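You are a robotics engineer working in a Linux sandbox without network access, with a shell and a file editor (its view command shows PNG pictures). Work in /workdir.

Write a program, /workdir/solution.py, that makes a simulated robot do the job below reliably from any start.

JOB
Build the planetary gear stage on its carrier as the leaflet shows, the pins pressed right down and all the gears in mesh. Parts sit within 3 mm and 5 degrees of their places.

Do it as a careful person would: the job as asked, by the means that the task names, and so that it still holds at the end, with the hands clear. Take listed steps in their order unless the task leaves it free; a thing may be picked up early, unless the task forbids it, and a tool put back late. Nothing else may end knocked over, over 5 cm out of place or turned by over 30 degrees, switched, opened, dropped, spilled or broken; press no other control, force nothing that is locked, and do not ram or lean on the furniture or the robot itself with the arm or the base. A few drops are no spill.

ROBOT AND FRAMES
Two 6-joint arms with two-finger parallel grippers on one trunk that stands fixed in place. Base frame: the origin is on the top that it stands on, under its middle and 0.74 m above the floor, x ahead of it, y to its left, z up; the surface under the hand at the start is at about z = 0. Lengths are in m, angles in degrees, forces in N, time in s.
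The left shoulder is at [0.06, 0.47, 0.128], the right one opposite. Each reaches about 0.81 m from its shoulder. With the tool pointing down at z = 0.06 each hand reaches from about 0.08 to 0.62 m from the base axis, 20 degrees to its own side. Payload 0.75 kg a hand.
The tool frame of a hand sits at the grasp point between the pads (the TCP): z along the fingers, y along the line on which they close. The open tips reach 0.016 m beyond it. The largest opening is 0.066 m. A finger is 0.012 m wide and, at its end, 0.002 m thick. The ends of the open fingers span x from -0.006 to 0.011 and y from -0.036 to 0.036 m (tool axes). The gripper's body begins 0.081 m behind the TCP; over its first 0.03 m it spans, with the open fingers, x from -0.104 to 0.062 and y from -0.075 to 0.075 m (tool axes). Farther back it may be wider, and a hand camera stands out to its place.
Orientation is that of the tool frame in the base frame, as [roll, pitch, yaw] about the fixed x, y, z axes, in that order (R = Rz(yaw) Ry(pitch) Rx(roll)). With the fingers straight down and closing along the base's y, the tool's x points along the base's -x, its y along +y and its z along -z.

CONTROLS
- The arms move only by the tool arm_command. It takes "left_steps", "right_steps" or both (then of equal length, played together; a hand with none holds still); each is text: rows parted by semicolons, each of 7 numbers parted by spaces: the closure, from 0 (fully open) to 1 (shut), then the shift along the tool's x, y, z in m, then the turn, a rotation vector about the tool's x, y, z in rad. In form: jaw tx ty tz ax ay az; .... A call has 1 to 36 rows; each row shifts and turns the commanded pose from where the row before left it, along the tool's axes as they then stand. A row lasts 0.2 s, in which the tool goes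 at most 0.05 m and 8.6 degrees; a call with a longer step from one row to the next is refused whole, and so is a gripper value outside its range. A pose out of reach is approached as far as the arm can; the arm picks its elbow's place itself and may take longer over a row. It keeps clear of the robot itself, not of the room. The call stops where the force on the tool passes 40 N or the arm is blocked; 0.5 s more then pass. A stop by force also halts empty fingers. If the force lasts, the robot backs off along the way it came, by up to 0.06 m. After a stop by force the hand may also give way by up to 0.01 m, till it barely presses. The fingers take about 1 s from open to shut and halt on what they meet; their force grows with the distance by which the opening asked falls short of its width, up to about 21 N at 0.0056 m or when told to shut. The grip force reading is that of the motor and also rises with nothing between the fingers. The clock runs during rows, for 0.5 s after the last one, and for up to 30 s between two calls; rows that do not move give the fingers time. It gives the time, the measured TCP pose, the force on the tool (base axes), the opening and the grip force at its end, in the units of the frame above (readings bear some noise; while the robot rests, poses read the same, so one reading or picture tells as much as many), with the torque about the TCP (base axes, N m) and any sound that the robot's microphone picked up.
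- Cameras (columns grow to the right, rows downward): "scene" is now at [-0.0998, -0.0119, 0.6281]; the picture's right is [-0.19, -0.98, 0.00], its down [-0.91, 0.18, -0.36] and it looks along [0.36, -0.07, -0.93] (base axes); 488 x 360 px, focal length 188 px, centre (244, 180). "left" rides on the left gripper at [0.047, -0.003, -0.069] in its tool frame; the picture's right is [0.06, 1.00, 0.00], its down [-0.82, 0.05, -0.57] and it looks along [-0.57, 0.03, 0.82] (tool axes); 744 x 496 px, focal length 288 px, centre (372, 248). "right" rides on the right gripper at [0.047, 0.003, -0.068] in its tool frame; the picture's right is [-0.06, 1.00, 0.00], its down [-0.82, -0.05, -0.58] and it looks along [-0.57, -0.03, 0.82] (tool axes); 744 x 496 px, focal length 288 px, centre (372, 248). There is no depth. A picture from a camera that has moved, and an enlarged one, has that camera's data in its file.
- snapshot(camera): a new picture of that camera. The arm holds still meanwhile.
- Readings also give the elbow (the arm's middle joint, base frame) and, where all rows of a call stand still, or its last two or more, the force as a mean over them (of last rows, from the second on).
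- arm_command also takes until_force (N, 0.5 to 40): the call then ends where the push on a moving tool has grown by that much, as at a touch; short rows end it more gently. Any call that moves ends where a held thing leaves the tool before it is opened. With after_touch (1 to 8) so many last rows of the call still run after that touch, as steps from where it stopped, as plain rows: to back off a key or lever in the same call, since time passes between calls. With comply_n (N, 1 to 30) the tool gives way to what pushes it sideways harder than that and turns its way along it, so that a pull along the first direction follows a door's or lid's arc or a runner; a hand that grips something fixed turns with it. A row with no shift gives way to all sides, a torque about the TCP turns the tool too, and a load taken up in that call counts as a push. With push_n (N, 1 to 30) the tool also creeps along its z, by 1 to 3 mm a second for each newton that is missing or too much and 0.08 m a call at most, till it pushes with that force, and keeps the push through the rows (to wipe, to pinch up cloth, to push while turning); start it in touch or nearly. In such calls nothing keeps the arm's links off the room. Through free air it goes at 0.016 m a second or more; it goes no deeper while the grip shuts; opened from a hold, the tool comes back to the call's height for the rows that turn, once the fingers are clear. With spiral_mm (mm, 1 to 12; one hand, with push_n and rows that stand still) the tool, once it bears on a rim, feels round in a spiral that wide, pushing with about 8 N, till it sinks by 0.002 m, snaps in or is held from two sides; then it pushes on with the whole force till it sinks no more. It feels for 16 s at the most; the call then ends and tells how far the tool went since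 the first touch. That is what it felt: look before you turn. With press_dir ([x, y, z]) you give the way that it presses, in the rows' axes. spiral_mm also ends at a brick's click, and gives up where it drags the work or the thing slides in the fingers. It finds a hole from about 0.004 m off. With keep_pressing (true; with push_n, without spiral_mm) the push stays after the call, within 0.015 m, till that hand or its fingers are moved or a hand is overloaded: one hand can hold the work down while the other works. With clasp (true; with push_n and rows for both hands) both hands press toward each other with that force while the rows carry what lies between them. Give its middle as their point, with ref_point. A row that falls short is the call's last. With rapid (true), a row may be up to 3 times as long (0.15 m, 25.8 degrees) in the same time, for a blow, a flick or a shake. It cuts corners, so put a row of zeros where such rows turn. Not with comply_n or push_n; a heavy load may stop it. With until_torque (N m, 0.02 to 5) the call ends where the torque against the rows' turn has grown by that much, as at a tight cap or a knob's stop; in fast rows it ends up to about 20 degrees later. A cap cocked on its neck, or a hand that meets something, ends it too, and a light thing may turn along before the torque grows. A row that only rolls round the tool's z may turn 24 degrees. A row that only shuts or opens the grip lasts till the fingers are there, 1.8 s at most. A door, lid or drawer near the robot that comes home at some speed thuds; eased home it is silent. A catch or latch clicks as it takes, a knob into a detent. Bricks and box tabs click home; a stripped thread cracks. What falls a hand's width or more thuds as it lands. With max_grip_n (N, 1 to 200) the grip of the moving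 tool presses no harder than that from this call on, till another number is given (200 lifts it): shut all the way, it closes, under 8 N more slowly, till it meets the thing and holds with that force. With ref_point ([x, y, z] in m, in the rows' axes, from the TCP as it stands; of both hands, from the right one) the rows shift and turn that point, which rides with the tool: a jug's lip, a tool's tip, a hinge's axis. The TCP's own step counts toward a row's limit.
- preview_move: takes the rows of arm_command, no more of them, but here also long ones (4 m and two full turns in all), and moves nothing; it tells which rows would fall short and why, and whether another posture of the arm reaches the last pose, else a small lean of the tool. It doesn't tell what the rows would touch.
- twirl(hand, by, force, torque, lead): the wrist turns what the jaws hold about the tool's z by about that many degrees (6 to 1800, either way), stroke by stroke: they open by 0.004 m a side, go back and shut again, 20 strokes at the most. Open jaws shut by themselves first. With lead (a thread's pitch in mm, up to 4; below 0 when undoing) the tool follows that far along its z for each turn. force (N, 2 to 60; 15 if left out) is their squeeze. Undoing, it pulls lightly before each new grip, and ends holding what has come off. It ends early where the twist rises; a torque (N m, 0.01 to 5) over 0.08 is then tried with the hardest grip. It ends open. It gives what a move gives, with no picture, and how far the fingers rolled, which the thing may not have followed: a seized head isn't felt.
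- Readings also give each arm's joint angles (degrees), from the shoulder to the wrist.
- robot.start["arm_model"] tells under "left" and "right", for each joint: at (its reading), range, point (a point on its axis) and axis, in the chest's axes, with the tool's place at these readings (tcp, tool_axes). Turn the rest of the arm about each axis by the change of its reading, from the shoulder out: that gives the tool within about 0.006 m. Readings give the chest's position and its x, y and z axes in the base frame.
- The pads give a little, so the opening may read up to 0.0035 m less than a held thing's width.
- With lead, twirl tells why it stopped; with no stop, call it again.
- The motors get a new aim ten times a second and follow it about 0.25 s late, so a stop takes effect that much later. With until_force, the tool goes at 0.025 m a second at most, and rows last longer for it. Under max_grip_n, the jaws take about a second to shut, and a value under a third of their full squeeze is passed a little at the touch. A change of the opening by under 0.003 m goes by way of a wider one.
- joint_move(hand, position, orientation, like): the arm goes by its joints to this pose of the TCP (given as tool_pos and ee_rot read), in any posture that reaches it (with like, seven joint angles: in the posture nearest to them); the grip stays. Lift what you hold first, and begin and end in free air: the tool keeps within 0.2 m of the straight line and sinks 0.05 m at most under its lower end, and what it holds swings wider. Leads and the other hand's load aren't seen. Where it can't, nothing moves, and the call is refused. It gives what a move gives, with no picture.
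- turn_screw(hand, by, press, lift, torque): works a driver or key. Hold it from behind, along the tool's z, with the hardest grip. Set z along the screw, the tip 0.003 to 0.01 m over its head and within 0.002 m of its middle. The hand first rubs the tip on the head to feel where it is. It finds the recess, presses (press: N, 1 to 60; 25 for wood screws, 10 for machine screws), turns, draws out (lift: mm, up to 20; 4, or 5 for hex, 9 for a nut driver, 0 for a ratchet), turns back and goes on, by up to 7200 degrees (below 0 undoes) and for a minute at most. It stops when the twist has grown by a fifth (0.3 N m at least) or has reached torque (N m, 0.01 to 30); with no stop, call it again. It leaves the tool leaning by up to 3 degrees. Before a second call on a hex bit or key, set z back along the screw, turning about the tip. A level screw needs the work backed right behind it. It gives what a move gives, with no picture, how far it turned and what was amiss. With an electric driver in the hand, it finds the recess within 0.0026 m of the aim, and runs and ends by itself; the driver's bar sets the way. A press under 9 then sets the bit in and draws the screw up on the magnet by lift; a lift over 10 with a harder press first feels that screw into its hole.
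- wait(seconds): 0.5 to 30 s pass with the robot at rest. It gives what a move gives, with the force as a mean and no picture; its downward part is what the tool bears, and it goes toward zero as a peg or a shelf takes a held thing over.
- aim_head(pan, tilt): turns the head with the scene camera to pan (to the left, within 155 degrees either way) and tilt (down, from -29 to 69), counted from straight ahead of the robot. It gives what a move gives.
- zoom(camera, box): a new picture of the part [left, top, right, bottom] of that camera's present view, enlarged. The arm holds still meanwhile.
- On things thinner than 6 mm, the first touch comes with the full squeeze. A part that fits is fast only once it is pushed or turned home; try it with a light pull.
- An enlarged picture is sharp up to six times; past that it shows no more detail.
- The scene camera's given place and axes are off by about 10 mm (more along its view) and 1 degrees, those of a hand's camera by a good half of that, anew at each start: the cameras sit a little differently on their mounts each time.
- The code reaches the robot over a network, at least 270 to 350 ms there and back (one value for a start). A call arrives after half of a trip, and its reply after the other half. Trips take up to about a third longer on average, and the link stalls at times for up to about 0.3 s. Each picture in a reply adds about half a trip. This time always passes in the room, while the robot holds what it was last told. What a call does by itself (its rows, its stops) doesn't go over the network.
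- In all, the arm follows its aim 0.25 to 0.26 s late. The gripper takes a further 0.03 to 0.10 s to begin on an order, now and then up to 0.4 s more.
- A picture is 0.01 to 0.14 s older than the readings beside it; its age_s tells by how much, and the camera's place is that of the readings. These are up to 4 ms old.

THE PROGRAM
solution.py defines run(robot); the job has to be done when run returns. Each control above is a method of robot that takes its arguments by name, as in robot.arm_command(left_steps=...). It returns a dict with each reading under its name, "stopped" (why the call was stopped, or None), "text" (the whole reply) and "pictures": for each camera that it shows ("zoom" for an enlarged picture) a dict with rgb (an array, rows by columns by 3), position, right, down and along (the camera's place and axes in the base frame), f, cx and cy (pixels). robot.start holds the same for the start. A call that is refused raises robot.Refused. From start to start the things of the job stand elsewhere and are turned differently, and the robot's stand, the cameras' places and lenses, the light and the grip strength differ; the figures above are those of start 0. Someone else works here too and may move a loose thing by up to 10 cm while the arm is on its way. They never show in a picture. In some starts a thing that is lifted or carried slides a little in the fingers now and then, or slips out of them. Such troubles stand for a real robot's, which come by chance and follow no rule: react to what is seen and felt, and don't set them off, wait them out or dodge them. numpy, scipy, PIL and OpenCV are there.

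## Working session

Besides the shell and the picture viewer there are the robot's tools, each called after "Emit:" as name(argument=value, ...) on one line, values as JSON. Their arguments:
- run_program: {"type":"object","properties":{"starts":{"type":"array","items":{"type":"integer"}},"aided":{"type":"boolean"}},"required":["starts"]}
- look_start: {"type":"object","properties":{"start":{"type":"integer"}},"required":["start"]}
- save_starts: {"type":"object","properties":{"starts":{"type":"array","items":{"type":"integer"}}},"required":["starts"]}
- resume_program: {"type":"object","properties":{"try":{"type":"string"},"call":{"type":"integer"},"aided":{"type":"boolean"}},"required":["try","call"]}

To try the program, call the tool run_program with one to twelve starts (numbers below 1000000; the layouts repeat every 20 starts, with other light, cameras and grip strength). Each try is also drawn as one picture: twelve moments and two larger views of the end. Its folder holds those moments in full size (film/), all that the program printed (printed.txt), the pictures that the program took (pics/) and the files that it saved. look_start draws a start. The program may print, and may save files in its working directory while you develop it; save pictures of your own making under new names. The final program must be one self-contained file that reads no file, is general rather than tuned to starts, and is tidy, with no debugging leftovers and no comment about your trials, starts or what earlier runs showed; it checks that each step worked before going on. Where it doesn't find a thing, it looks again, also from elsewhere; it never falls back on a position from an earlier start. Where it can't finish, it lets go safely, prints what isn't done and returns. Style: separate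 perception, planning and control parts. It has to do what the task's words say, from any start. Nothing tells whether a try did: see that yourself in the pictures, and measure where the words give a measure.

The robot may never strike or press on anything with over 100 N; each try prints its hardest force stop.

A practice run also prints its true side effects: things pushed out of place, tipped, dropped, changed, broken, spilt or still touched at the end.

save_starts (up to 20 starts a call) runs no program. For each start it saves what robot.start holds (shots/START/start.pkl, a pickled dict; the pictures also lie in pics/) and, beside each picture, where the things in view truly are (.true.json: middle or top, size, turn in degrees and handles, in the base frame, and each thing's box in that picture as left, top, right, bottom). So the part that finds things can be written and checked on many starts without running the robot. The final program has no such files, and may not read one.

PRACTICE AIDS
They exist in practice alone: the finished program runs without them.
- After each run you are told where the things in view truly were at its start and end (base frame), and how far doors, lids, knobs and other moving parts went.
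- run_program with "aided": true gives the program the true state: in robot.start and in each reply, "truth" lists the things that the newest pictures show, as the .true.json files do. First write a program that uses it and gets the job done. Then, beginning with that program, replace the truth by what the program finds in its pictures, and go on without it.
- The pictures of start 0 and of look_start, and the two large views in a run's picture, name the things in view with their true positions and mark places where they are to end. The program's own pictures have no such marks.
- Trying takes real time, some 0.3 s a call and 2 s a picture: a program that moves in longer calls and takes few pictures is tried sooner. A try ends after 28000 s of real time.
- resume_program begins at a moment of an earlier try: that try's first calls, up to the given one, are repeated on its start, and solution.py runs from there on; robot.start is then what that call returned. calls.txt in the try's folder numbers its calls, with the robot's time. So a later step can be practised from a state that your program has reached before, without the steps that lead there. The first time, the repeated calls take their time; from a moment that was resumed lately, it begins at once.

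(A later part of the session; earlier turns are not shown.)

Emit:
run_program(starts=[100,103,106,115,117,118], aided=true)

```text
start 100: the program ran to its end; ended at 1100 s after 476 calls; force stops 0; side effects: none; picture: runs/024_start100/film.png
truly, at the start (base frame, m): flanged bronze bush middle [0.077, 0.088, 0.008], turned -70.0 degrees; planet gear middle [0.039, -0.145, 0.007], turned -62.0 degrees; flanged bronze bush middle [0.029, 0.171, 0.008], turned -88.0 degrees; planet gear middle [0.108, -0.314, 0.007], turned -75.0 degrees; flanged bronze bush middle [-0.023, 0.223, 0.008], turned -67.0 degrees; planet gear middle [-0.022, -0.289, 0.007], turned -106.0 degrees; sun gear shaft middle [0.215, -0.389, 0.036], turned -90.0 degrees; carrier plate middle [0.176, 0.289, 0.01], turned -45.0 degrees; ring gear middle [0.248, 0.102, 0.007], turned -102.0 degrees; planet pin middle [0.215, -0.251, 0.024], turned -90.0 degrees; planet pin middle [0.215, -0.293, 0.024], turned -90.0 degrees; planet pin middle [0.215, -0.335, 0.024], turned -90.0 degrees; steel parts dish middle [0.495, 0.43, 0.021], turned -90.0 degrees; paint brush middle [0.515, -0.51, 0.008], turned -76.0 degrees
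truly, at the end (base frame, m): planet gear middle [0.133, -0.079, 0.035], turned -66.0 degrees; planet gear middle [0.133, -0.022, 0.035], turned -65.0 degrees; planet gear middle [0.183, -0.05, 0.035], turned -145.0 degrees; sun gear shaft middle [0.15, -0.05, 0.046], turned -53.0 degrees; carrier plate middle [0.158, -0.05, 0.053], turned -90.0 degrees; ring gear middle [0.15, -0.05, 0.035], turned -68.0 degrees; planet pin middle [0.133, -0.079, 0.035], turned -60.0 degrees; planet pin middle [0.133, -0.021, 0.035], turned -60.0 degrees; planet pin middle [0.183, -0.05, 0.034], turned -59.0 degrees; steel parts dish middle [0.495, 0.43, 0.021], turned -90.0 degrees; paint brush middle [0.515, -0.51, 0.008], turned -76.0 degrees
{7: 0.44, 9: 0.46, 10: 0.82, 11: 0.55}
Trying again: the bush isn't where it was.
Trying again: the right arm was stopped on its way.
Trying again: the left arm was stopped on its way.
Trying again: the right arm was stopped on its way.
Trying again: the left arm was stopped on its way.
The gear stage is built.
real 1684

start 103: the program ran to its end; ended at 990 s after 439 calls; force stops 0; side effects: none; picture: runs/024_start103/film.png
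truly, at the start (base frame, m): flanged bronze bush middle [0.033, 0.095, 0.008], turned -114.0 degrees; planet gear middle [0.119, -0.218, 0.007], turned -110.0 degrees; flanged bronze bush middle [0.11, 0.072, 0.008], turned -91.0 degrees; planet gear middle [0.11, -0.303, 0.007], turned -95.0 degrees; flanged bronze bush middle [0.008, 0.162, 0.008], turned -117.0 degrees; planet gear middle [0.02, -0.299, 0.007], turned -43.0 degrees; sun gear shaft middle [0.215, -0.389, 0.036], turned -90.0 degrees; carrier plate middle [0.23, 0.341, 0.01], turned -97.0 degrees; ring gear middle [0.221, 0.113, 0.007], turned -93.0 degrees; planet pin middle [0.215, -0.251, 0.024], turned -90.0 degrees; planet pin middle [0.215, -0.293, 0.024], turned -90.0 degrees; planet pin middle [0.215, -0.335, 0.024], turned -90.0 degrees; steel parts dish middle [0.495, 0.43, 0.021], turned -90.0 degrees; gear stage leaflet middle [0.464, -0.139, 0.133], turned -99.0 degrees; paint brush middle [0.515, -0.51, 0.008], turned -76.0 degrees
truly, at the end (base frame, m): planet gear middle [0.133, -0.022, 0.035], turned -88.0 degrees; planet gear middle [0.183, -0.05, 0.035], turned -92.0 degrees; planet gear middle [0.134, -0.079, 0.035], turned -52.0 degrees; sun gear shaft middle [0.15, -0.05, 0.046], turned 170.0 degrees; carrier plate middle [0.158, -0.05, 0.053], turned -90.0 degrees; ring gear middle [0.15, -0.051, 0.035], turned -56.0 degrees; planet pin middle [0.134, -0.079, 0.035], turned -62.0 degrees; planet pin middle [0.133, -0.021, 0.034], turned -62.0 degrees; planet pin middle [0.183, -0.05, 0.035], turned -60.0 degrees; steel parts dish middle [0.495, 0.43, 0.021], turned -90.0 degrees; paint brush middle [0.515, -0.51, 0.008], turned -76.0 degrees; gear stage leaflet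 middle [0.468, -0.138, 0.133], turned -98.0 degrees
{7: 0.56, 9: 0.88, 10: 0.53}
Trying again: the right arm was stopped on its way.
Trying again: the left arm was stopped on its way.
Trying again: the right arm was stopped on its way.
The gear stage is built.
real 1323

start 106: the program ran to its end; ended at 2182 s after 590 calls; force stops 0; side effects: none; picture: runs/024_start106/film.png
truly, at the start (base frame, m): flanged bronze bush middle [0.052, 0.11, 0.008], turned -105.0 degrees; planet gear middle [0.019, -0.111, 0.007], turned -72.0 degrees; flanged bronze bush middle [-0.007, 0.098, 0.008], turned -121.0 degrees; planet gear middle [0.075, -0.203, 0.007], turned -118.0 degrees; flanged bronze bush middle [-0.029, 0.256, 0.008], turned -95.0 degrees; planet gear middle [-0.028, -0.265, 0.007], turned -42.0 degrees; sun gear shaft middle [0.215, -0.389, 0.036], turned -90.0 degrees; carrier plate middle [0.207, 0.299, 0.01], turned -59.0 degrees; ring gear middle [0.203, 0.105, 0.007], turned -57.0 degrees; planet pin middle [0.215, -0.251, 0.024], turned -90.0 degrees; planet pin middle [0.215, -0.293, 0.024], turned -90.0 degrees; planet pin middle [0.215, -0.335, 0.024], turned -90.0 degrees; steel parts dish middle [0.495, 0.43, 0.021], turned -90.0 degrees; paint brush middle [0.515, -0.51, 0.008], turned -76.0 degrees
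truly, at the end (base frame, m): flanged bronze bush middle [0.133, -0.021, 0.034], turned -105.0 degrees; planet gear middle [0.133, -0.079, 0.035], turned -58.0 degrees; flanged bronze bush middle [0.133, -0.079, 0.034], turned -158.0 degrees; planet gear middle [0.133, -0.021, 0.035], turned -119.0 degrees; flanged bronze bush middle [0.183, -0.05, 0.034], turned -57.0 degrees; planet gear middle [0.183, -0.05, 0.035], turned -79.0 degrees; sun gear shaft middle [0.145, -0.044, 0.05], turned -23.0 degrees; carrier plate middle [0.207, 0.299, 0.01], turned -59.0 degrees; ring gear middle [0.15, -0.05, 0.035], turned 53.0 degrees; planet pin middle [0.133, -0.079, 0.034], turned -66.0 degrees; planet pin middle [0.133, -0.021, 0.034], turned -60.0 degrees; planet pin middle [0.183, -0.05, 0.035], turned -60.0 degrees; steel parts dish middle [0.495, 0.43, 0.021], turned -90.0 degrees; paint brush middle [0.515, -0.51, 0.008], turned -76.0 degrees
{9: 0.83, 10: 0.89, 11: 0.76}
Trying again: the left arm was stopped on its way.
Trying again: the right arm was stopped on its way.
Trying again: no loose sun is found.
Trying again: no loose sun is found.
Trying again: no loose sun is found.
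Trying again: no loose sun is found.
Trying again: no loose sun is found.
Trying again: no loose sun is found.
Trying again: no loose sun is found.
Trying again: no loose sun is found.
Trying again: no loose sun is found.
Giving up: the sun couldn't be fitted.
Not fitted: sun, plate.
real 6174

start 115: the program ran to its end; ended at 1060 s after 436 calls; force stops 0; side effects: none; picture: runs/024_start115/film.png
truly, at the start (base frame, m): flanged bronze bush middle [0.05, 0.101, 0.008], turned -110.0 degrees; planet gear middle [0.092, -0.146, 0.007], turned -66.0 degrees; flanged bronze bush middle [0.106, 0.218, 0.008], turned -83.0 degrees; planet gear middle [0.11, -0.24, 0.007], turned -71.0 degrees; flanged bronze bush middle [-0.02, 0.24, 0.008], turned -114.0 degrees; planet gear middle [-0.023, -0.314, 0.007], turned -106.0 degrees; sun gear shaft middle [0.215, -0.339, 0.036], turned -90.0 degrees; carrier plate middle [0.186, 0.337, 0.01], turned -70.0 degrees; ring gear middle [0.247, 0.168, 0.007], turned -93.0 degrees; planet pin middle [0.215, -0.201, 0.024], turned -90.0 degrees; planet pin middle [0.215, -0.243, 0.024], turned -90.0 degrees; planet pin middle [0.215, -0.285, 0.024], turned -90.0 degrees; steel parts dish middle [0.495, 0.48, 0.021], turned -90.0 degrees; paint brush middle [0.515, -0.46, 0.008], turned -76.0 degrees; gear stage leaflet middle [0.464, -0.054, 0.133], turned -93.0 degrees
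truly, at the end (base frame, m): planet gear middle [0.133, -0.028, 0.035], turned -81.0 degrees; flanged bronze bush middle [0.134, 0.029, 0.034], turned -85.0 degrees; planet gear middle [0.134, 0.029, 0.035], turned -63.0 degrees; planet gear middle [0.183, 0.0, 0.035], turned -141.0 degrees; sun gear shaft middle [0.15, 0.0, 0.046], turned 110.0 degrees; carrier plate middle [0.158, 0.0, 0.053], turned -90.0 degrees; ring gear middle [0.15, 0.0, 0.035], turned 88.0 degrees; planet pin middle [0.133, -0.029, 0.034], turned -75.0 degrees; planet pin middle [0.133, 0.029, 0.034], turned -67.0 degrees; planet pin middle [0.183, 0.0, 0.034], turned -60.0 degrees; steel parts dish middle [0.495, 0.48, 0.021], turned -90.0 degrees; paint brush middle [0.515, -0.46, 0.008], turned -76.0 degrees
{9: 0.86, 10: 0.32}
Trying again: the left arm was stopped on its way.
Trying again: the right arm was stopped on its way.
The gear stage is built.
real 1428

start 117: the program ran to its end; ended at 1988 s after 543 calls; force stops 0; side effects: none; picture: runs/024_start117/film.png
truly, at the start (base frame, m): flanged bronze bush middle [0.098, 0.135, 0.008], turned -112.0 degrees; planet gear middle [0.18, -0.157, 0.007], turned -102.0 degrees; flanged bronze bush middle [0.149, 0.249, 0.008], turned -54.0 degrees; planet gear middle [0.046, -0.249, 0.007], turned -107.0 degrees; flanged bronze bush middle [0.082, 0.3, 0.008], turned -72.0 degrees; planet gear middle [0.143, -0.256, 0.007], turned -108.0 degrees; sun gear shaft middle [0.215, -0.389, 0.036], turned -90.0 degrees; carrier plate middle [0.271, 0.308, 0.01], turned -32.0 degrees; ring gear middle [0.218, 0.122, 0.007], turned -98.0 degrees; planet pin middle [0.215, -0.251, 0.024], turned -90.0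 degrees; planet pin middle [0.215, -0.293, 0.024], turned -90.0 degrees; planet pin middle [0.215, -0.335, 0.024], turned -90.0 degrees; steel parts dish middle [0.495, 0.43, 0.021], turned -90.0 degrees; gear stage leaflet middle [0.455, -0.012, 0.133], turned -105.0 degrees
truly, at the end (base frame, m): flanged bronze bush middle [0.133, -0.078, 0.034], turned -97.0 degrees; planet gear middle [0.133, -0.078, 0.035], turned -71.0 degrees; flanged bronze bush middle [0.133, -0.021, 0.034], turned -71.0 degrees; planet gear middle [0.183, -0.05, 0.035], turned -128.0 degrees; flanged bronze bush middle [0.183, -0.05, 0.034], turned -64.0 degrees; planet gear middle [0.133, -0.021, 0.035], turned -112.0 degrees; sun gear shaft middle [0.152, -0.047, 0.055], turned -39.0 degrees; carrier plate middle [0.271, 0.308, 0.01], turned -32.0 degrees; ring gear middle [0.15, -0.049, 0.035], turned -42.0 degrees; planet pin middle [0.133, -0.079, 0.034], turned -67.0 degrees; planet pin middle [0.133, -0.021, 0.034], turned -60.0 degrees; planet pin middle [0.183, -0.05, 0.034], turned -60.0 degrees; steel parts dish middle [0.495, 0.43, 0.021], turned -90.0 degrees; paint brush middle [0.515, -0.51, 0.008], turned -76.0 degrees
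{8: 0.75, 9: 0.38, 10: 0.88, 11: 0.89}
Trying again: the right arm was stopped on its way.
Trying again: the left arm was stopped on its way.
Trying again: the right arm was stopped on its way.
Trying again: no loose sun is found.
Trying again: no loose sun is found.
Trying again: no loose sun is found.
Trying again: no loose sun is found.
Trying again: no loose sun is found.
Trying again: no loose sun is found.
Trying again: no loose sun is found.
Trying again: no loose sun is found.
Trying again: no loose sun is found.
Giving up: the sun couldn't be fitted.
Not fitted: sun, plate.
real 5766

start 118: the program ran to its end; ended at 860 s after 395 calls; force stops 0; side effects: none; picture: runs/024_start118/film.png
truly, at the start (base frame, m): flanged bronze bush middle [0.116, 0.098, 0.008], turned -62.0 degrees; planet gear middle [0.041, -0.223, 0.007], turned -79.0 degrees; flanged bronze bush middle [0.151, 0.25, 0.008], turned -75.0 degrees; planet gear middle [0.086, -0.29, 0.007], turned -121.0 degrees; flanged bronze bush middle [0.038, 0.145, 0.008], turned -64.0 degrees; planet gear middle [0.154, -0.34, 0.007], turned -69.0 degrees; sun gear shaft middle [0.215, -0.389, 0.036], turned -90.0 degrees; carrier plate middle [0.295, 0.271, 0.01], turned -98.0 degrees; ring gear middle [0.244, 0.105, 0.007], turned -74.0 degrees; planet pin middle [0.215, -0.251, 0.024], turned -90.0 degrees; planet pin middle [0.215, -0.293, 0.024], turned -90.0 degrees; planet pin middle [0.215, -0.335, 0.024], turned -90.0 degrees; steel parts dish middle [0.495, 0.43, 0.021], turned -90.0 degrees; paint brush middle [0.515, -0.51, 0.008], turned -76.0 degrees; gear stage leaflet middle [0.476, -0.069, 0.133], turned -81.0 degrees
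truly, at the end (base frame, m): planet gear middle [0.133, -0.022, 0.035], turned -87.0 degrees; planet gear middle [0.183, -0.05, 0.035], turned -128.0 degrees; planet gear middle [0.134, -0.078, 0.035], turned -27.0 degrees; sun gear shaft middle [0.215, -0.389, 0.036], turned -90.0 degrees; carrier plate middle [0.295, 0.271, 0.01], turned -98.0 degrees; ring gear middle [0.235, 0.083, 0.012], turned -66.0 degrees; steel parts dish middle [0.495, 0.43, 0.021], turned -90.0 degrees; paint brush middle [0.515, -0.51, 0.008], turned -76.0 degrees
{8: 0.75, 9: 0.38, 10: 0.88, 11: 0.89}
Trying again: the right arm was stopped on its way.
Trying again: the left arm was stopped on its way.
Trying again: the ring isn't where it was.
Trying again: the ring isn't where it was.
Trying again: the ring isn't where it was.
Trying again: the ring isn't where it was.
Trying again: the ring isn't where it was.
Trying again: the ring isn't where it was.
Trying again: the ring isn't where it was.
Trying again: the ring isn't where it was.
Trying again: the ring isn't where it was.
Giving up: the ring couldn't be fitted.
Not fitted: ring, sun, plate.
real 1072
```

```bash
cd /workdir; grep -n "PRACTICE DROP" runs/024_start118/log.txt; awk '/PRACTICE DROP .?ring/{f=1} f' runs/024_start118/log.txt | head -70 | sed 's/array//g; s/  */ /g; s/[()]//g' | cut -c1-190
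```

```text
523: 478.6 c216 p58 PRACTICE DROP planet 0.75
609: 601.9 c271 p74 PRACTICE DROP ring 0.38
 601.9 c271 p74 PRACTICE DROP ring 0.38
 605.9 c272 p74 STOPPED practice drop: the held thing left the tool
 605.9 c272 p74 travel TROUBLE the left arm was stopped on its way
 605.9 c272 p74 install TROUBLE the left arm was stopped on its way
 605.9 c272 p74 PRINT Trying again: the left arm was stopped on its way.
 607.6 c273 p74 set_fingers -> 0.0 -> 0.0
 610.4 c275 p74 set_fingers -> 32.5 -> 32.1
 612.5 c276 p74 release -> [213.55, 32.79, 72.57], 'lean 0.4'
 612.5 c276 p74 install 'ring', [149.71, -51.8 , 28. ]
 615.9 c277 p74 travel -> 'left', [-2.05, 1.72, 0.96, -0.71, -0.51, 0.47], 'q', [-67., -9., 80., 4., 107., -2.]
 623.4 c286 p81 fit#329 v67 stand 0.89 n116 [-5.4 -5.47 7.22 -0.37 -0.22 -0.91]
 623.4 c286 p81 survey -> ['sun', [214.0, -389.0], 'ring', [238.0, 82.0], 'plate', [286.0, 271.0]]
 623.4 c286 p81 strange_spots -> []
 623.4 c286 p81 pick 'left', 'ring', [238.15, 82.35, 0. ], 'tilt 0'
 632.3 c287 p81 set_fingers -> 32.5 -> 32.1
 639.0 c288 p81 travel -> 'left', [ 1.23, -0.98, 0.66, 0.15, 0.03, -0.36], 'q', [-59., 19., 93., 4., 68., 2.]
 639.0 c289 p82 fit#330 v68 ring 0.40 n109 [-1.67 -1.28 0.97 0.2 -0.26 -0. ]
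 639.0 c289 p82 pick TROUBLE the ring isn't where it was
 639.0 c289 p82 install TROUBLE the ring isn't where it was
 639.0 c289 p82 PRINT Trying again: the ring isn't where it was.
 639.0 c289 p82 install 'ring', [149.71, -51.8 , 28. ]
 643.2 c290 p82 travel -> 'left', [-0.64, 0.27, -0.34, 0. , 0.05, 0.59], 'q', [-61., -8., 80., 4., 108., -1.]
 650.1 c299 p89 fit#331 v70 stand 0.88 n116 [-3.81 -5.73 6.14 -0.23 -0.2 -0.85]
 650.1 c299 p89 survey -> ['sun', [214.0, -389.0], 'ring', [238.0, 82.0], 'plate', [287.0, 271.0]]
 650.1 c299 p89 strange_spots -> [[0.05, -0.055], [0.06, -0.031]]
 650.1 c299 p89 pick 'left', 'ring', [238.01, 82.03, 0. ], 'tilt 0'
 658.8 c300 p89 set_fingers -> 32.5 -> 32.1
 665.8 c301 p89 travel -> 'left', [ 0.09, 0.6 , -3.2 , 0.27, 0.43, -0.24], 'q', [-59., 19., 94., 3., 67., 2.]
 665.8 c302 p90 fit#332 v71 ring 0.41 n111 [-1.46 -1.27 1.21 0.35 -0.29 0. ]
 665.8 c302 p90 pick TROUBLE the ring isn't where it was
 665.8 c302 p90 install TROUBLE the ring isn't where it was
 665.8 c302 p90 PRINT Trying again: the ring isn't where it was.
 665.8 c302 p90 install 'ring', [149.71, -51.8 , 28. ]
 669.8 c303 p90 travel -> 'left', [ 1.23, 1.39, -2.12, -0.1 , 0.12, 0.14], 'q', [-60., -8., 80., 4., 108., -1.]
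 676.9 c312 p97 fit#333 v73 stand 0.88 n116 [-1.88 -6.61 6.99 -0.32 -0.13 -0.9 ]
 676.9 c312 p97 survey -> ['sun', [214.0, -389.0], 'ring', [238.0, 82.0], 'plate', [287.0, 271.0]]
 676.9 c312 p97 strange_spots -> []
 676.9 c312 p97 pick 'left', 'ring', [238.23, 82.24, 0. ], 'tilt 0'
 686.0 c313 p97 set_fingers -> 32.5 -> 32.1
 693.0 c314 p97 travel -> 'left', [ 1.28, 0.97, -2.78, 0.13, 0.47, -0.03], 'q', [-59., 19., 94., 3., 67., 2.]
 693.0 c315 p98 fit#334 v74 ring 0.40 n112 [-1.74 -1.42 0.96 0.28 -0.34 -0. ]
 693.0 c315 p98 pick TROUBLE the ring isn't where it was
 693.0 c315 p98 install TROUBLE the ring isn't where it was
 693.0 c315 p98 PRINT Trying again: the ring isn't where it was.
 693.0 c315 p98 install 'ring', [149.71, -51.8 , 28. ]
 697.0 c316 p98 travel -> 'left', [ 0.1 , 0.94, -1.62, -0.08, 0.13, 0.33], 'q', [-60., -8., 80., 4., 108., -1.]
 704.0 c325 p105 fit#335 v76 stand 0.88 n116 [ 0.34 -5.48 6.5 -0.38 -0.2 -0.93]
 704.0 c325 p105 survey -> ['sun', [214.0, -389.0], 'ring', [238.0, 82.0], 'plate', [287.0, 271.0]]
 704.0 c325 p105 strange_spots -> []
 704.0 c325 p105 pick 'left', 'ring', [238.19, 81.68, 0. ], 'tilt 0'
 712.6 c326 p105 set_fingers -> 32.5 -> 32.1
 719.4 c327 p105 travel -> 'left', [ 0.54, -0.15, -3.89, 0.27, 0.44, -0.14], 'q', [-59., 20., 94., 3., 67., 2.]
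 719.4 c328 p106 fit#336 v77 ring 0.40 n108 [-1.75 -0.56 1. 0.28 -0.39 -0. ]
 719.4 c328 p106 pick TROUBLE the ring isn't where it was
 719.4 c328 p106 install TROUBLE the ring isn't where it was
 719.4 c328 p106 PRINT Trying again: the ring isn't where it was.
 719.4 c328 p106 install 'ring', [149.71, -51.8 , 28. ]
 723.4 c329 p106 travel -> 'left', [ 0.51, 1.1 , -1.29, 0.03, 0.31, 0.31], 'q', [-60., -8., 80., 3., 108., -1.]
 730.5 c338 p113 fit#337 v79 stand 0.89 n116 [-4.83 -5.29 7.53 -0.38 -0.16 -0.9 ]
 730.5 c338 p113 survey -> ['sun', [214.0, -389.0], 'ring', [238.0, 82.0], 'plate', [287.0, 271.0]]
 730.5 c338 p113 strange_spots -> []
 730.5 c338 p113 pick 'left', 'ring', [238.32, 82.23, 0. ], 'tilt 0'
 738.7 c339 p113 set_fingers -> 32.5 -> 32.1
 745.4 c340 p113 travel -> 'left', [ 1.31, -0.02, -2.47, 0.12, 0.47, -0.14], 'q', [-59., 19., 94., 3., 67., 2.]
 745.4 c341 p114 fit#338 v80 ring 0.41 n109 [-1.93 -1.16 0.19 0.82 -0.56 -0. ]
 745.4 c341 p114 pick TROUBLE the ring isn't where it was
 745.4 c341 p114 install TROUBLE the ring isn't where it was
 745.4 c341 p114 PRINT Trying again: the ring isn't where it was.
 745.4 c341 p114 install 'ring', [149.71, -51.8 , 28. ]
 749.5 c342 p114 travel -> 'left', [ 1.82, 0.53, -0.61, 0.08, 0.22, 0.2 ], 'q', [-60., -8., 79., 4., 108., -1.]
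```

View /workdir/runs/024_start118/film.png

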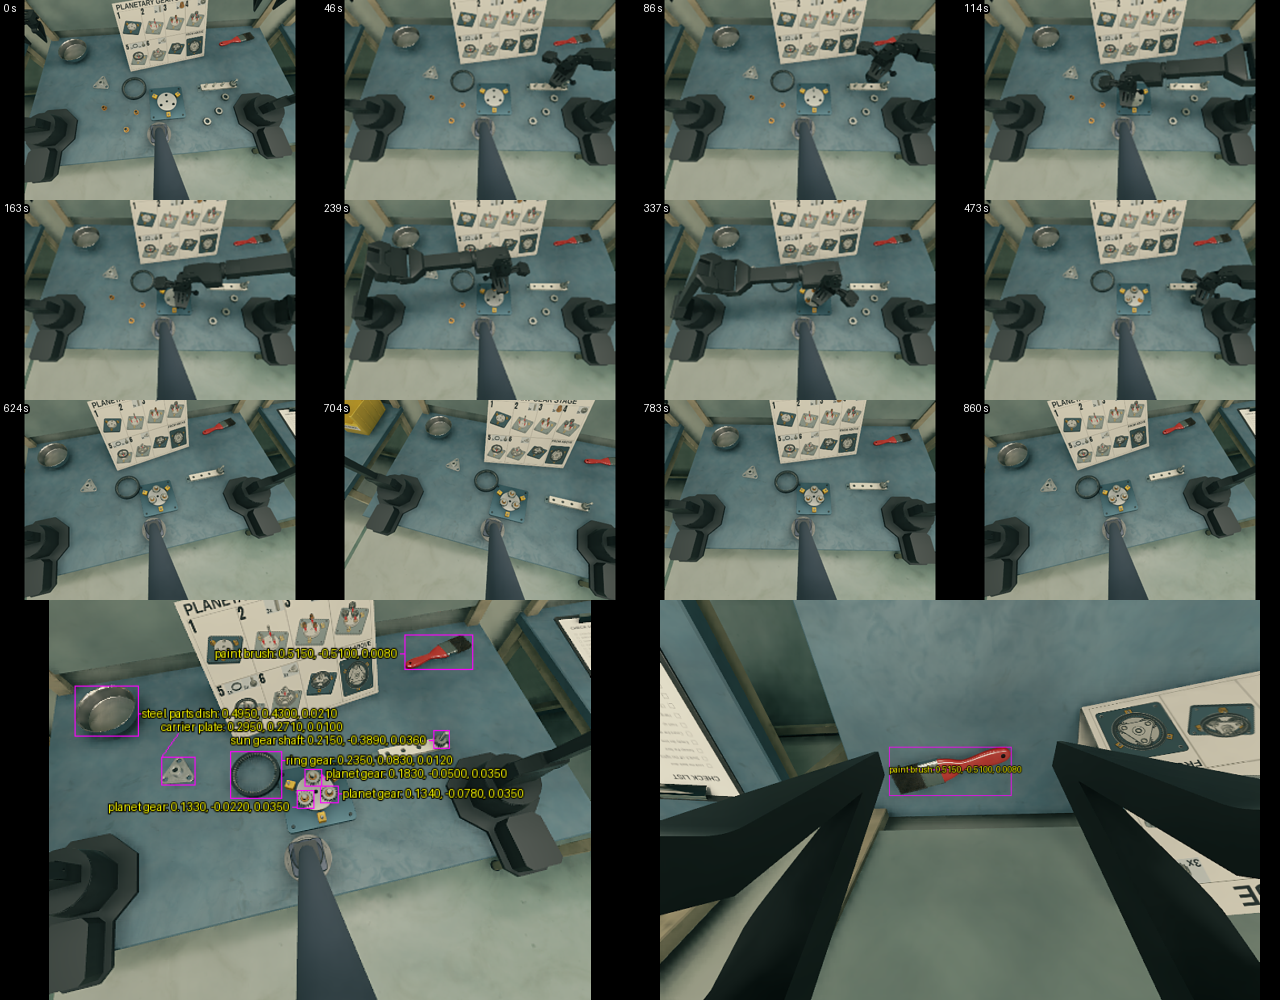

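```bash
cd /workdir; cat src/c_parts.py; cat dev/q20.py dev/q21.py
```

```text
# ======================================================================================
# Perception: the things of the job, drawn in millimetres, standing on their origins
# ======================================================================================

STATIONS = [33 * MM * heading(k * 120 * DEG) for k in range(3)]     # the carrier's outer holes
RACK_SLOTS = np.array([(-69, 0, 4), (-27, 0, 4), (15, 0, 4), (69, 0, 6)]) * MM      # three pins, then the sun
FINGERTIP = np.array([3.0, 0.0, 18.0]) * MM                         # between the tips, in the hand's frame
PAD = FINGERTIP - 4 * MM * UP                                       # where the fingers hold things
WIDEST = 66 * MM


def pin_shape():
    s = Shape()
    s.circle(4.9, 40, count=20)
    s.circle(6, 38.6, count=20)
    s.circle(6, 0.7, count=32)
    s.barrel(6, 2, 38, count=14)
    s.tube(0, 6, 0.5, 38.8)
    return s.in_metres()


def bush_shape():
    s = Shape()
    s.circle(12, 1.4, count=40)
    s.circle(12, 0.6, BLUER, count=40)
    s.circle(9, 15.6, count=28)
    s.circle(8.3, 16.5, count=28)
    s.circle(6.65, 16.5, LIGHTER, count=24)
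    s.circle(6.2, 15.9, count=16)
    s.barrel(9, 3, 15, count=5)
    s.tube(6.1, 9, 0, 15.8)
    s.tube(6.1, 12, 0, 1.6)
    return s.in_metres()


def planet_shape():
    s = Shape()
    s.circle(15.4, 14, count=54)
    s.circle(9.95, 14)
    s.circle(9.2, 13.2, count=24)
    s.circle(9.2, 1.0, count=24)
    s.tube(9.2, 19.2, 0.5, 12)
    s.tube(9.2, 15.5, 0.5, 13.4)
    return s.in_metres()


def sun_shape():
    s = Shape()
    s.circle(4.55, 60, count=20)
    s.circle(6, 58.3, count=20)
    s.barrel(6, 27, 58, count=12)
    s.circle(12.4, 26, DARKER, count=45)
    s.tube(0, 6, 26, 58.5)
    s.tube(0, 16.2, 12, 24)
    s.tube(0, 5, 0, 12)
    return s.in_metres()


def ring_shape():
    s = Shape()
    s.circle(62, 13.4, count=90)
    s.circle(62, 1.0, LIGHTER, count=90)
    s.circle(54.35, 14, count=90)
    s.tube(49.5, 62, 0, 13.5)
    return s.in_metres()


def plate_shape():
    s = Shape()
    rim = []
    for k in range(3):
        here, beyond, out = (heading((k * 120 + turn) * DEG) for turn in (0, 120, 60))
        for radius, z in ((12.3, 5.2), (11.4, 6.2)):
            s.circle(radius, z, at=33 * here, count=8, arc=((k * 120 - 60) * DEG, (k * 120 + 60) * DEG))
            s.line(33 * here + radius * out + z * UP, 33 * beyond + radius * out + z * UP, out, count=16)
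        s.circle(6.7, 6.0, at=33 * here, count=20)
        rim += [33 * here + 12.3 * heading((k * 120 + turn) * DEG) for turn in (-60, -20, 20, 60)]
    s.circle(13.85, 19.8)
    s.circle(6.85, 20, count=24)
    s.barrel(13.9, 8, 18, count=4)
    s.prism(rim, 0, 5.2)
    s.tube(6.2, 13.9, 0, 19.3)
    return s.in_metres()


def lying_pin_shape():
    """Lying steel mirrors the bench at its sides: what shows is a warm band, narrower than the part."""
    s = Shape(enough=0.28)
    s.barrel(5, 2, 38, BLUER, count=18)
    s.circle(4.6, 39.7, BLUER, count=24, facing=3)
    s.circle(4.6, 0.3, BLUER, count=24, facing=-3)
    s.tube(0, 5, 0.3, 39.7)
    return s.in_metres()


def lying_bush_shape():
    s = Shape()
    s.barrel(9, 3, 15.5, BLUER, count=10)
    s.circle(8.5, 16.4, BLUER, count=28, facing=3)
    s.circle(11.8, 0.1, BLUER, count=40, facing=-3)
    s.circle(12, 1.6, count=40)
    s.circle(6.2, 0, count=16)
    s.circle(6.65, 16.5, count=16)
    s.tube(6.1, 9, 0, 15.8)
    s.tube(6.1, 12, 0, 1.6)
    return s.in_metres()


def lying_sun_shape():
    s = Shape(enough=0.28)
    s.barrel(5, 28, 58, BLUER, count=16)
    s.barrel(15.9, 14, 24, BLUER, count=6)
    s.barrel(4.2, 1.5, 11, BLUER, count=5)
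    s.circle(4.8, 59.2, BLUER, count=20, facing=3)
    s.circle(4.2, 0.6, BLUER, count=12, facing=-3)
    s.circle(12.4, 26, count=24)
    s.tube(0, 5, 26, 59.2)
    s.tube(0, 15.1, 13, 25)
    s.tube(0, 4.2, 0.6, 12)
    return s.in_metres()


def fixture_shape():
    """The base plate with its three posts, and the carrier; its x axis points at an outer hole."""
    s = Shape()
    s.circle(45.05, 26, count=70)
    s.circle(45.95, 24.7, DARKER, count=70)
    s.tube(0, 45.8, 10, 24.6)
    for at, bore in [((0, 0), 5.1)] + [(station / MM, 6.08) for station in STATIONS]:
        s.circle(bore, 24.7, LIGHTER, at=at, count=20)
        s.circle(bore + 0.95, 26, at=at, count=14)
        s.hole(bore, at)
    for k in range(3):
        u = heading((k * 120 + 60) * DEG)
        v = np.cross(UP, u)
        top = [52.8 * u - 9.1 * v, 74.2 * u - 9.1 * v, 74.2 * u + 9.1 * v, 52.8 * u + 9.1 * v]
        for a, b, out in zip(top, np.roll(top, -1, 0), (-v, u, v, -u)):
            s.line(a + 0.12 * (b - a) + 26.9 * UP, b + 0.12 * (a - b) + 26.9 * UP, out, count=7)
        s.prism(top, 10, 26.9)
        s.circle(3.97, 34.05, at=66.4 * u, count=12)
        s.tube(0, 3.9, 27, 34, at=66.4 * u)
        s.tube(0, 2, 34, 38, at=66.4 * u)
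    for k in range(4):
        u, v = heading(k * 90 * DEG), heading((k + 1) * 90 * DEG)
        s.line(81.45 * u - 70 * v + 9.8 * UP, 81.45 * u + 70 * v + 9.8 * UP, u, count=24)
        s.circle(4.55, 10.5, LIGHTER, at=68.1 * (u + v), count=12)
    s.prism([(x, y) for x in (-81.6, 81.6) for y in (-81.6, 81.6)], -10, 9.5)
    return s.in_metres()


def rack_shape():
    s = Shape()
    for side in (-1, 1):
        s.line((-85, 16 * side, 15.5), (85, 16 * side, 15.5), (0, side, 0), DARKER, count=40)
        s.line((89 * side, -11, 15.5), (89 * side, 11, 15.5), (side, 0, 0), DARKER, count=8)
        s.circle(4.6, 6.5, LIGHTER, at=(97 * side, 0), count=12)
    for slot in RACK_SLOTS[:3]:
        s.circle(7.25, 15.6, LIGHTER, at=slot / MM, count=16)
    for slot in RACK_SLOTS:
        s.hole(6.2, slot / MM)
    s.prism([(x, y) for x in (-89, 89) for y in (-16, 16)], 0, 15.6)
    s.prism([(x, y) for x in (-104, 104) for y in (-17, 17)], 0, 5)
    return s.in_metres()


def finger_corners(width, z):
    """Corners of both fingers' sections at a height z along the hand, in metres."""
    back = FINGERTIP[2] - z
    return np.array([[(x, side * (width / 2 + y), z) for x in (-2 * MM - 0.363 * back, 8 * MM + 0.189 * back)
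                      for y in (0.1 * back, 1.5 * MM + 0.478 * back)] for side in (-1, 1)])


def finger_shape(width):
    s = Shape()
    tips, middles, roots = (finger_corners(width, z * MM) for z in (18, -17, -60))
    for side, tip, middle, root in zip((-1, 1), tips, middles, roots):
        s.line(tip[0], tip[2], UP, LIGHTER, count=12)
        s.line(tip[2] + [0, side * 0.4 * MM, 0], tip[3] - [0, side * 0.4 * MM, 0], (1, 0, 0), LIGHTER, 3, 2)
        s.line(tip[0], middle[0], (-1, 0, 0), LIGHTER, count=24)
        s.line(tip[3], tip[3] + 0.85 * (middle[3] - tip[3]), (0.3, side, 0.5), LIGHTER, count=24)
        s.block(np.r_[tip, root])
        s.block(np.r_[middle, root, root + [0, side * 0.06, 0]])
    return s


def stand_shape():
    """The robot's foot, the pole that leans back from it to the head, and the bases of both arms."""
    s = Shape()
    s.tube(0, 50, 0, 55)
    s.tube(0, 38, 55, 110)
    s.block([22 * heading(k * 45 * DEG) + centre for k in range(8) for centre in ((0, 0, 100), (-85, 0, 520))])
    for side in (-1, 1):
        centre = np.array([60, 470 * side, 0])
        for out in (heading(-side * 90 * DEG), heading(-side * 135 * DEG)):
            along = 36 * np.cross(UP, out)
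            s.line(centre + 102 * out - along, centre + 102 * out + along, out, LIGHTER, count=30)
        s.prism([centre + 109 * heading((22.5 + 45 * k) * DEG) for k in range(8)], 0, 22)
        s.prism([centre + (x, y, 0) for x in (-200, 0) for y in (-50, 50)], 0, 70)
        s.tube(0, 70, 22, 170, at=centre)
    return s.in_metres()


class Teeth:
    """The flat ridges at the height z on a gear's tooth ends, between two radii.

    A gear's phase is count times its turn on the carrier, plus offset. Gears of like phase mesh.
    """

    def __init__(self, count, z, inner, outer, offset=0.0):
        angles = np.linspace(0, 2 * math.pi, 24 * abs(count), endpoint=False)
        self.count = count
        self.points = np.array([r * heading(a) + z * UP for r in np.linspace(inner, outer, 4) for a in angles]) * MM
        self.phases = np.tile(count * angles + offset, 4)


class Kind:
    """A kind of part, with its measures given in millimetres.

    The fingers hold it by a wall of the given width, whose middle is wall from its axis, with their
    tips at the height grip. In the stage it stands at the height seat. It is clear of all at hover
    above that, and on its way down it has to find its guides at the heights gates, turned right
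    within play. period is the turn that brings it onto itself (0 for a round part). After a fall
    it may rest at about one of its leans (in degrees), and may look like lying if it has toppled.
    """

    def __init__(self, name, shape, radius, height, width, grip, seat, hover, gates, play, leans, lying=None,
                 wall=0.0, period=0.0, teeth=None):
        self.name, self.shape, self.lying = name, shape, lying
        self.period, self.play, self.teeth = period, play, teeth
        self.radius, self.height, self.width = radius * MM, height * MM, width * MM
        self.grip, self.seat, self.hover, self.wall = grip * MM, seat * MM, hover * MM, wall * MM
        self.gates, self.leans = np.array(gates) * MM, np.array(leans) * DEG
        self.opening = self.width + 20 * MM         # of the fingers, for a pick
        self.parting = self.width + 6 * MM          # of the fingers, for letting go in the stage
        self.middle = pose(UP * self.height / 2)
        walls = [r * heading(a) + UP * z for _, inner, outer, *ends in shape.tubes for r in (inner, outer)
                 for a in np.arange(0, 360, 30) * DEG for z in np.linspace(*ends, 4)]
        self.surface = np.r_[walls, shape.samples[::4, :3]]

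    def shapes_at(self, T):
        return [self.shape] + [self.lying] * (self.lying is not None and lean(T) > 35 * DEG)

    def centre(self, T):
        return carry(T, UP * self.height / 2)

    def lowest(self, T):
        return carry(T, self.surface)[:, 2].min()

    def resting(self, angle, way, spin=0.0):
        """The pose of its middle when it rests over the origin, leaning by an angle toward way."""
        R = about_z(way) @ about_y(angle) @ about_z(spin - way)
        return pose(-UP * self.lowest(pose(rotation=R) @ inverse(self.middle)), R)

    def resting_poses(self):
        spins = np.arange(0, self.period, 12 * DEG) if self.period else [0]
        return [self.resting(angle, way, spin) for angle in self.leans for spin in spins
                for way in np.linspace(0, 2 * math.pi, max(round(32 * math.sin(angle)), 1), endpoint=False)]


PIN = Kind("pin", pin_shape(), 6, 40, width=12, grip=21, seat=14, hover=30, gates=[12], play=4 * DEG,
           leans=[0, 90], lying=lying_pin_shape())
BUSH = Kind("bush", bush_shape(), 12, 16.5, width=18, grip=6, seat=26, hover=40, gates=[28], play=4 * DEG,
            leans=[0, 25, 60, 180, 102], lying=lying_bush_shape())
PLANET = Kind("planet", planet_shape(), 19.5, 14, width=38.5, grip=4, seat=28, hover=37, gates=[14.5], play=3 * DEG,
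              leans=[0, 18, 36], teeth=Teeth(18, 14, 16.1, 18.6, math.pi))
RING = Kind("ring", ring_shape(), 62, 14, width=12.5, grip=3, seat=28, hover=26, gates=[14], play=1.2 * DEG,
            leans=[0, 10, 20], wall=55.7, teeth=Teeth(51, 14, 51, 53.8))
SUN = Kind("sun", sun_shape(), 16.5, 60, width=12, grip=42, seat=16, hover=32, gates=[14, 10], play=3 * DEG,
           leans=[0, 14, 28, 42, 58, 80, 107], lying=lying_sun_shape(), teeth=Teeth(-15, 26, 13.1, 15.4))
PLATE = Kind("plate", plate_shape(), 45.3, 20, width=27.8, grip=9, seat=42.5, hover=45, gates=[33.5, 11.5],
             play=1.2 * DEG, leans=[0, 14, 30, 46], period=120 * DEG)
FIXTURE, RACK, STAND = fixture_shape(), rack_shape(), stand_shape()

# The parts in the leaflet's order, each with its place on the carrier.
LEAFLET = ([(kind, station) for kind in (PIN, BUSH, PLANET) for station in STATIONS]
           + [(kind, np.zeros(3)) for kind in (RING, SUN, PLATE)])
# collects the recorded looks in which the sought part is truly in view, as a benchmark
from q18 import *
C=[]
for r in sorted(glob.glob('/workdir/runs/019_*')+glob.glob('/workdir/runs/02[1-9]_*')):
    if not os.path.exists(r+'/trace.pkl'): continue
    t=pickle.load(open(r+'/trace.pkl','rb'));seen={}
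    for k,s in enumerate(t['seeks']):
        if not s['truth']: continue
        known=[p[1] for p in s['bench'][3]+s['bench'][4] if p[0]==s['kind']]
        T=[x for x in s['truth'] if s['kind'] in x['name'].replace('planet pin','pin') and np.abs(np.array(x['centre'][:2])-s['spot'][:2]).max()<(0.06 if s['wide'] else 0.024)
           and all(np.linalg.norm(np.array(x['centre'][:2])-P[:2,3])>0.008 for P in known)]
        key=(s['kind'],tuple(np.round(np.array(T[0]['centre'])*200)) if T else None)
        seen[key]=seen.get(key,0)+1
        if seen[key]>(4 if T else 1): continue
        C.append(dict(name='%s:%d'%(r.split('/')[-1].replace('start',''),k),s=dict(s,truth=T),views={n:t['views'][n] for n,_ in s['cams']}))
pickle.dump(C,open('/tmp/seeks.pkl','wb'))
from collections import Counter
print(len(C),Counter((c['s']['kind'],bool(c['s']['truth'])) for c in C))
# benchmark of seek: q21.py kinds [half]
from q18 import *
cv2.setNumThreads(1)
C=[c for c in pickle.load(open('/tmp/seeks.pkl','rb')) if c['s']['kind'] in sys.argv[1].split(',')]
if len(sys.argv)>2: C=C[int(sys.argv[2])::2]
for c in C:
    kind,spot,S,b,T,s=case(dict(seeks=[c['s']],views=c['views']),0);t0=time.time();best=Fit(None,score=-1)
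    if T and T[0][0]>290: b.card=Shape()
    steps=sorted(itertools.product((-1,0,1),(-1,0,1),[0]),key=np.linalg.norm)[:9 if s['wide'] else 1]
    if T: steps=sorted(steps,key=lambda st:np.abs(spot+1.8*SPOT_RADIUS*np.array(st)-np.array(T[0][:3])*MM)[:2].max())[:1]
    else: steps=steps[:2]
    for step in steps:
        f=seek(kind,spot+1.8*SPOT_RADIUS*np.array(step),S,b);best=f if f.score>best.score else best
    m=None if best.T is None else (best.T@kind.middle)[:3,3]*1e3
    ok=bool(T) and m is not None and np.linalg.norm(m-T[0][:3])<(13 if kind is PLATE else 6)
    print('%-12s %-6s was %5.2f now %5.2f'%(c['name'],kind.name,s['score'],best.score),('ok  ' if best.score>0 else 'weak') if ok else 'MISS' if T else 'FALSE' if best.score>0 else 'none',T[:1],'' if m is None or not ok else (m-T[0][:3]).round(),'%.0fs'%(time.time()-t0),flush=True)
```

```bash
cd /workdir; for r in 106 117; do echo == $r; awk '/PRACTICE DROP .?sun/{f=1} f' runs/024_start$r/log.txt | grep -E "look_for|strange|TROUBLE" | grep -v -E "install TROUBLE" | head -24 | sed 's/array//g; s/  */ /g; s/[()]//g; s/flanged bronze //g; s/planet pin/pin/g' | cut -c1-210; done
```

```text
== 106
 883.3 c345 p92 travel TROUBLE the right arm was stopped on its way
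 901.2 c359 p99 strange_spots -> [[-0.068, -0.042]]
 901.2 c359 p99 look_for 'sun', [-68., -42., 0.], False
 926.0 c365 p101 look_for -> '-0.19', [-41.1 , -48.5 , 23.49], 'lean 47', []
 926.0 c365 p101 look_for 'sun', [150.16, -47.81, 0. ], True
 946.3 c370 p103 look_for -> '-0.05', [125.38, -87.18, 29.73], 'lean 90', ['planet gear', [0.133, -0.079, 0.035], 0, [0.028, 0.042], 'bush', [0.133, -0.079, 0.034], 0, [0.026, 0.043], 'pin', [0.133, -0.079, 0.0
 946.3 c370 p103 look_for 'sun', [149.59, -49.93, 0. ], True
 988.4 c375 p105 look_for -> '-0.00', [171.71, -32.48, 44.06], 'lean 104', ['bush', [0.183, -0.05, 0.034], 0, [0.026, 0.043], 'planet gear', [0.183, -0.05, 0.035], 0, [0.028, 0.042], 'pin', [0.183, -0.05, 0.035
 988.4 c375 p105 look_for 'sun', [171.71, -32.48, 0. ], False
1028.6 c380 p107 look_for -> '-0.10', [170.93, -33.31, 65.33], 'lean 82', ['bush', [0.183, -0.05, 0.034], 0, [0.026, 0.043], 'planet gear', [0.183, -0.05, 0.035], 0, [0.028, 0.042], 'pin', [0.183, -0.05, 0.035]
1060.5 c390 p114 strange_spots -> []
1060.5 c390 p114 look_for 'sun', [150.16, -47.81, 0. ], True
1078.7 c395 p116 look_for -> '-0.01', [115.43, -70.6 , 81.78], 'lean 16', ['planet gear', [0.133, -0.079, 0.035], 0, [0.028, 0.042], 'bush', [0.133, -0.079, 0.034], 0, [0.026, 0.043], 'pin', [0.133, -0.079, 0.0
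1078.7 c395 p116 look_for 'sun', [149.59, -49.93, 0. ], True
1122.2 c400 p118 look_for -> '0.04', [168.6 , -34.81, 43.85], 'lean 103', ['bush', [0.183, -0.05, 0.034], 0, [0.026, 0.043], 'planet gear', [0.183, -0.05, 0.035], 0, [0.028, 0.042], 'ring gear', [0.15, -0.05, 0
1122.2 c400 p118 look_for 'sun', [168.6 , -34.81, 0. ], False
1162.1 c405 p120 look_for -> '-0.09', [161.73, -27.05, 52.97], 'lean 79', ['sun gear shaft', [0.145, -0.044, 0.05], 44, [0.015, 0.085]]
1198.1 c415 p127 strange_spots -> []
1198.1 c415 p127 look_for 'sun', [150.16, -47.81, 0. ], True
1218.8 c420 p129 look_for -> '0.01', [164.01, -48.02, 64.43], 'lean 54', ['bush', [0.183, -0.05, 0.034], 0, [0.026, 0.043], 'planet gear', [0.183, -0.05, 0.035], 0, [0.028, 0.042], 'sun gear shaft', [0.145, -0.
1218.8 c420 p129 look_for 'sun', [149.59, -49.93, 0. ], True
1259.4 c425 p131 look_for -> '0.00', [130.02, -99.1 , 45.41], 'lean 108', ['planet gear', [0.133, -0.079, 0.035], 0, [0.028, 0.042], 'bush', [0.133, -0.079, 0.034], 0, [0.026, 0.043], 'pin', [0.133, -0.079, 0.0
1259.4 c425 p131 look_for 'sun', [164.01, -48.02, 0. ], False
1301.8 c430 p133 look_for -> 'nothing', ['bush', [0.133, -0.021, 0.034], 0, [0.026, 0.043], 'planet gear', [0.133, -0.079, 0.035], 0, [0.028, 0.042], 'bush', [0.133, -0.079, 0.034], 0, [0.026, 0.043], 'planet g
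== 117
 706.2 c310 p86 travel TROUBLE the right arm was stopped on its way
 724.4 c324 p93 strange_spots -> []
 724.4 c324 p93 look_for 'sun', [147.38, -48.07, 0. ], True
 746.1 c329 p95 look_for -> '0.05', [126.99, -71.24, 58.25], 'lean 106', ['bush', [0.133, -0.078, 0.034], 0, [0.026, 0.043], 'planet gear', [0.133, -0.078, 0.035], 0, [0.028, 0.042], 'pin', [0.133, -0.079, 0.03
 746.1 c329 p95 look_for 'sun', [149.5, -50.1, 0. ], True
 787.6 c334 p97 look_for -> '-0.03', [151.38, -86.07, 59.3 ], 'lean 112', ['bush', [0.133, -0.078, 0.034], 0, [0.026, 0.043], 'planet gear', [0.133, -0.078, 0.035], 0, [0.028, 0.042], 'pin', [0.133, -0.079, 0.0
 787.6 c334 p97 look_for 'sun', [126.99, -71.24, 0. ], False
 829.0 c339 p99 look_for -> '-0.02', [130.61, -73.48, 63.15], 'lean 95', ['bush', [0.133, -0.078, 0.034], 0, [0.026, 0.043], 'planet gear', [0.133, -0.078, 0.035], 0, [0.028, 0.042], 'pin', [0.133, -0.079, 0.03
 860.8 c349 p106 strange_spots -> []
 860.8 c349 p106 look_for 'sun', [147.38, -48.07, 0. ], True
 882.2 c354 p108 look_for -> '-0.03', [171.44, -77.28, 44.15], 'lean 84', []
 882.2 c354 p108 look_for 'sun', [149.5, -50.1, 0. ], True
 923.0 c359 p110 look_for -> '-0.01', [134.96, -44.43, 71.29], 'lean 59', ['bush', [0.133, -0.021, 0.034], 0, [0.026, 0.043], 'planet gear', [0.133, -0.021, 0.035], 0, [0.028, 0.042], 'sun gear shaft', [0.152, 
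 923.0 c359 p110 look_for 'sun', [134.96, -44.43, 0. ], False
 962.0 c364 p112 look_for -> '-0.05', [143.14, -39.62, 48.45], 'lean 105', ['bush', [0.133, -0.021, 0.034], 0, [0.026, 0.043], 'planet gear', [0.133, -0.021, 0.035], 0, [0.028, 0.042], 'sun gear shaft', [0.152,
 998.0 c374 p119 strange_spots -> []
 998.0 c374 p119 look_for 'sun', [147.38, -48.07, 0. ], True
1024.2 c380 p121 look_for -> '-0.03', [171.06, -15.8 , 50.34], 'lean 102', []
1024.2 c380 p121 look_for 'sun', [149.5, -50.1, 0. ], True
1064.6 c385 p123 look_for -> '-0.02', [124.26, -70.03, 53.53], 'lean 104', ['bush', [0.133, -0.078, 0.034], 0, [0.026, 0.043], 'planet gear', [0.133, -0.078, 0.035], 0, [0.028, 0.042], 'pin', [0.133, -0.079, 0.
1064.6 c385 p123 look_for 'sun', [124.26, -70.03, 0. ], False
1106.0 c390 p125 look_for -> '-0.07', [124.51, -70.58, 54.88], 'lean 64', ['bush', [0.133, -0.078, 0.034], 0, [0.026, 0.043], 'planet gear', [0.133, -0.078, 0.035], 0, [0.028, 0.042], 'pin', [0.133, -0.079, 0.0
1140.7 c400 p132 strange_spots -> []
1140.7 c400 p132 look_for 'sun', [147.38, -48.07, 0. ], True
```

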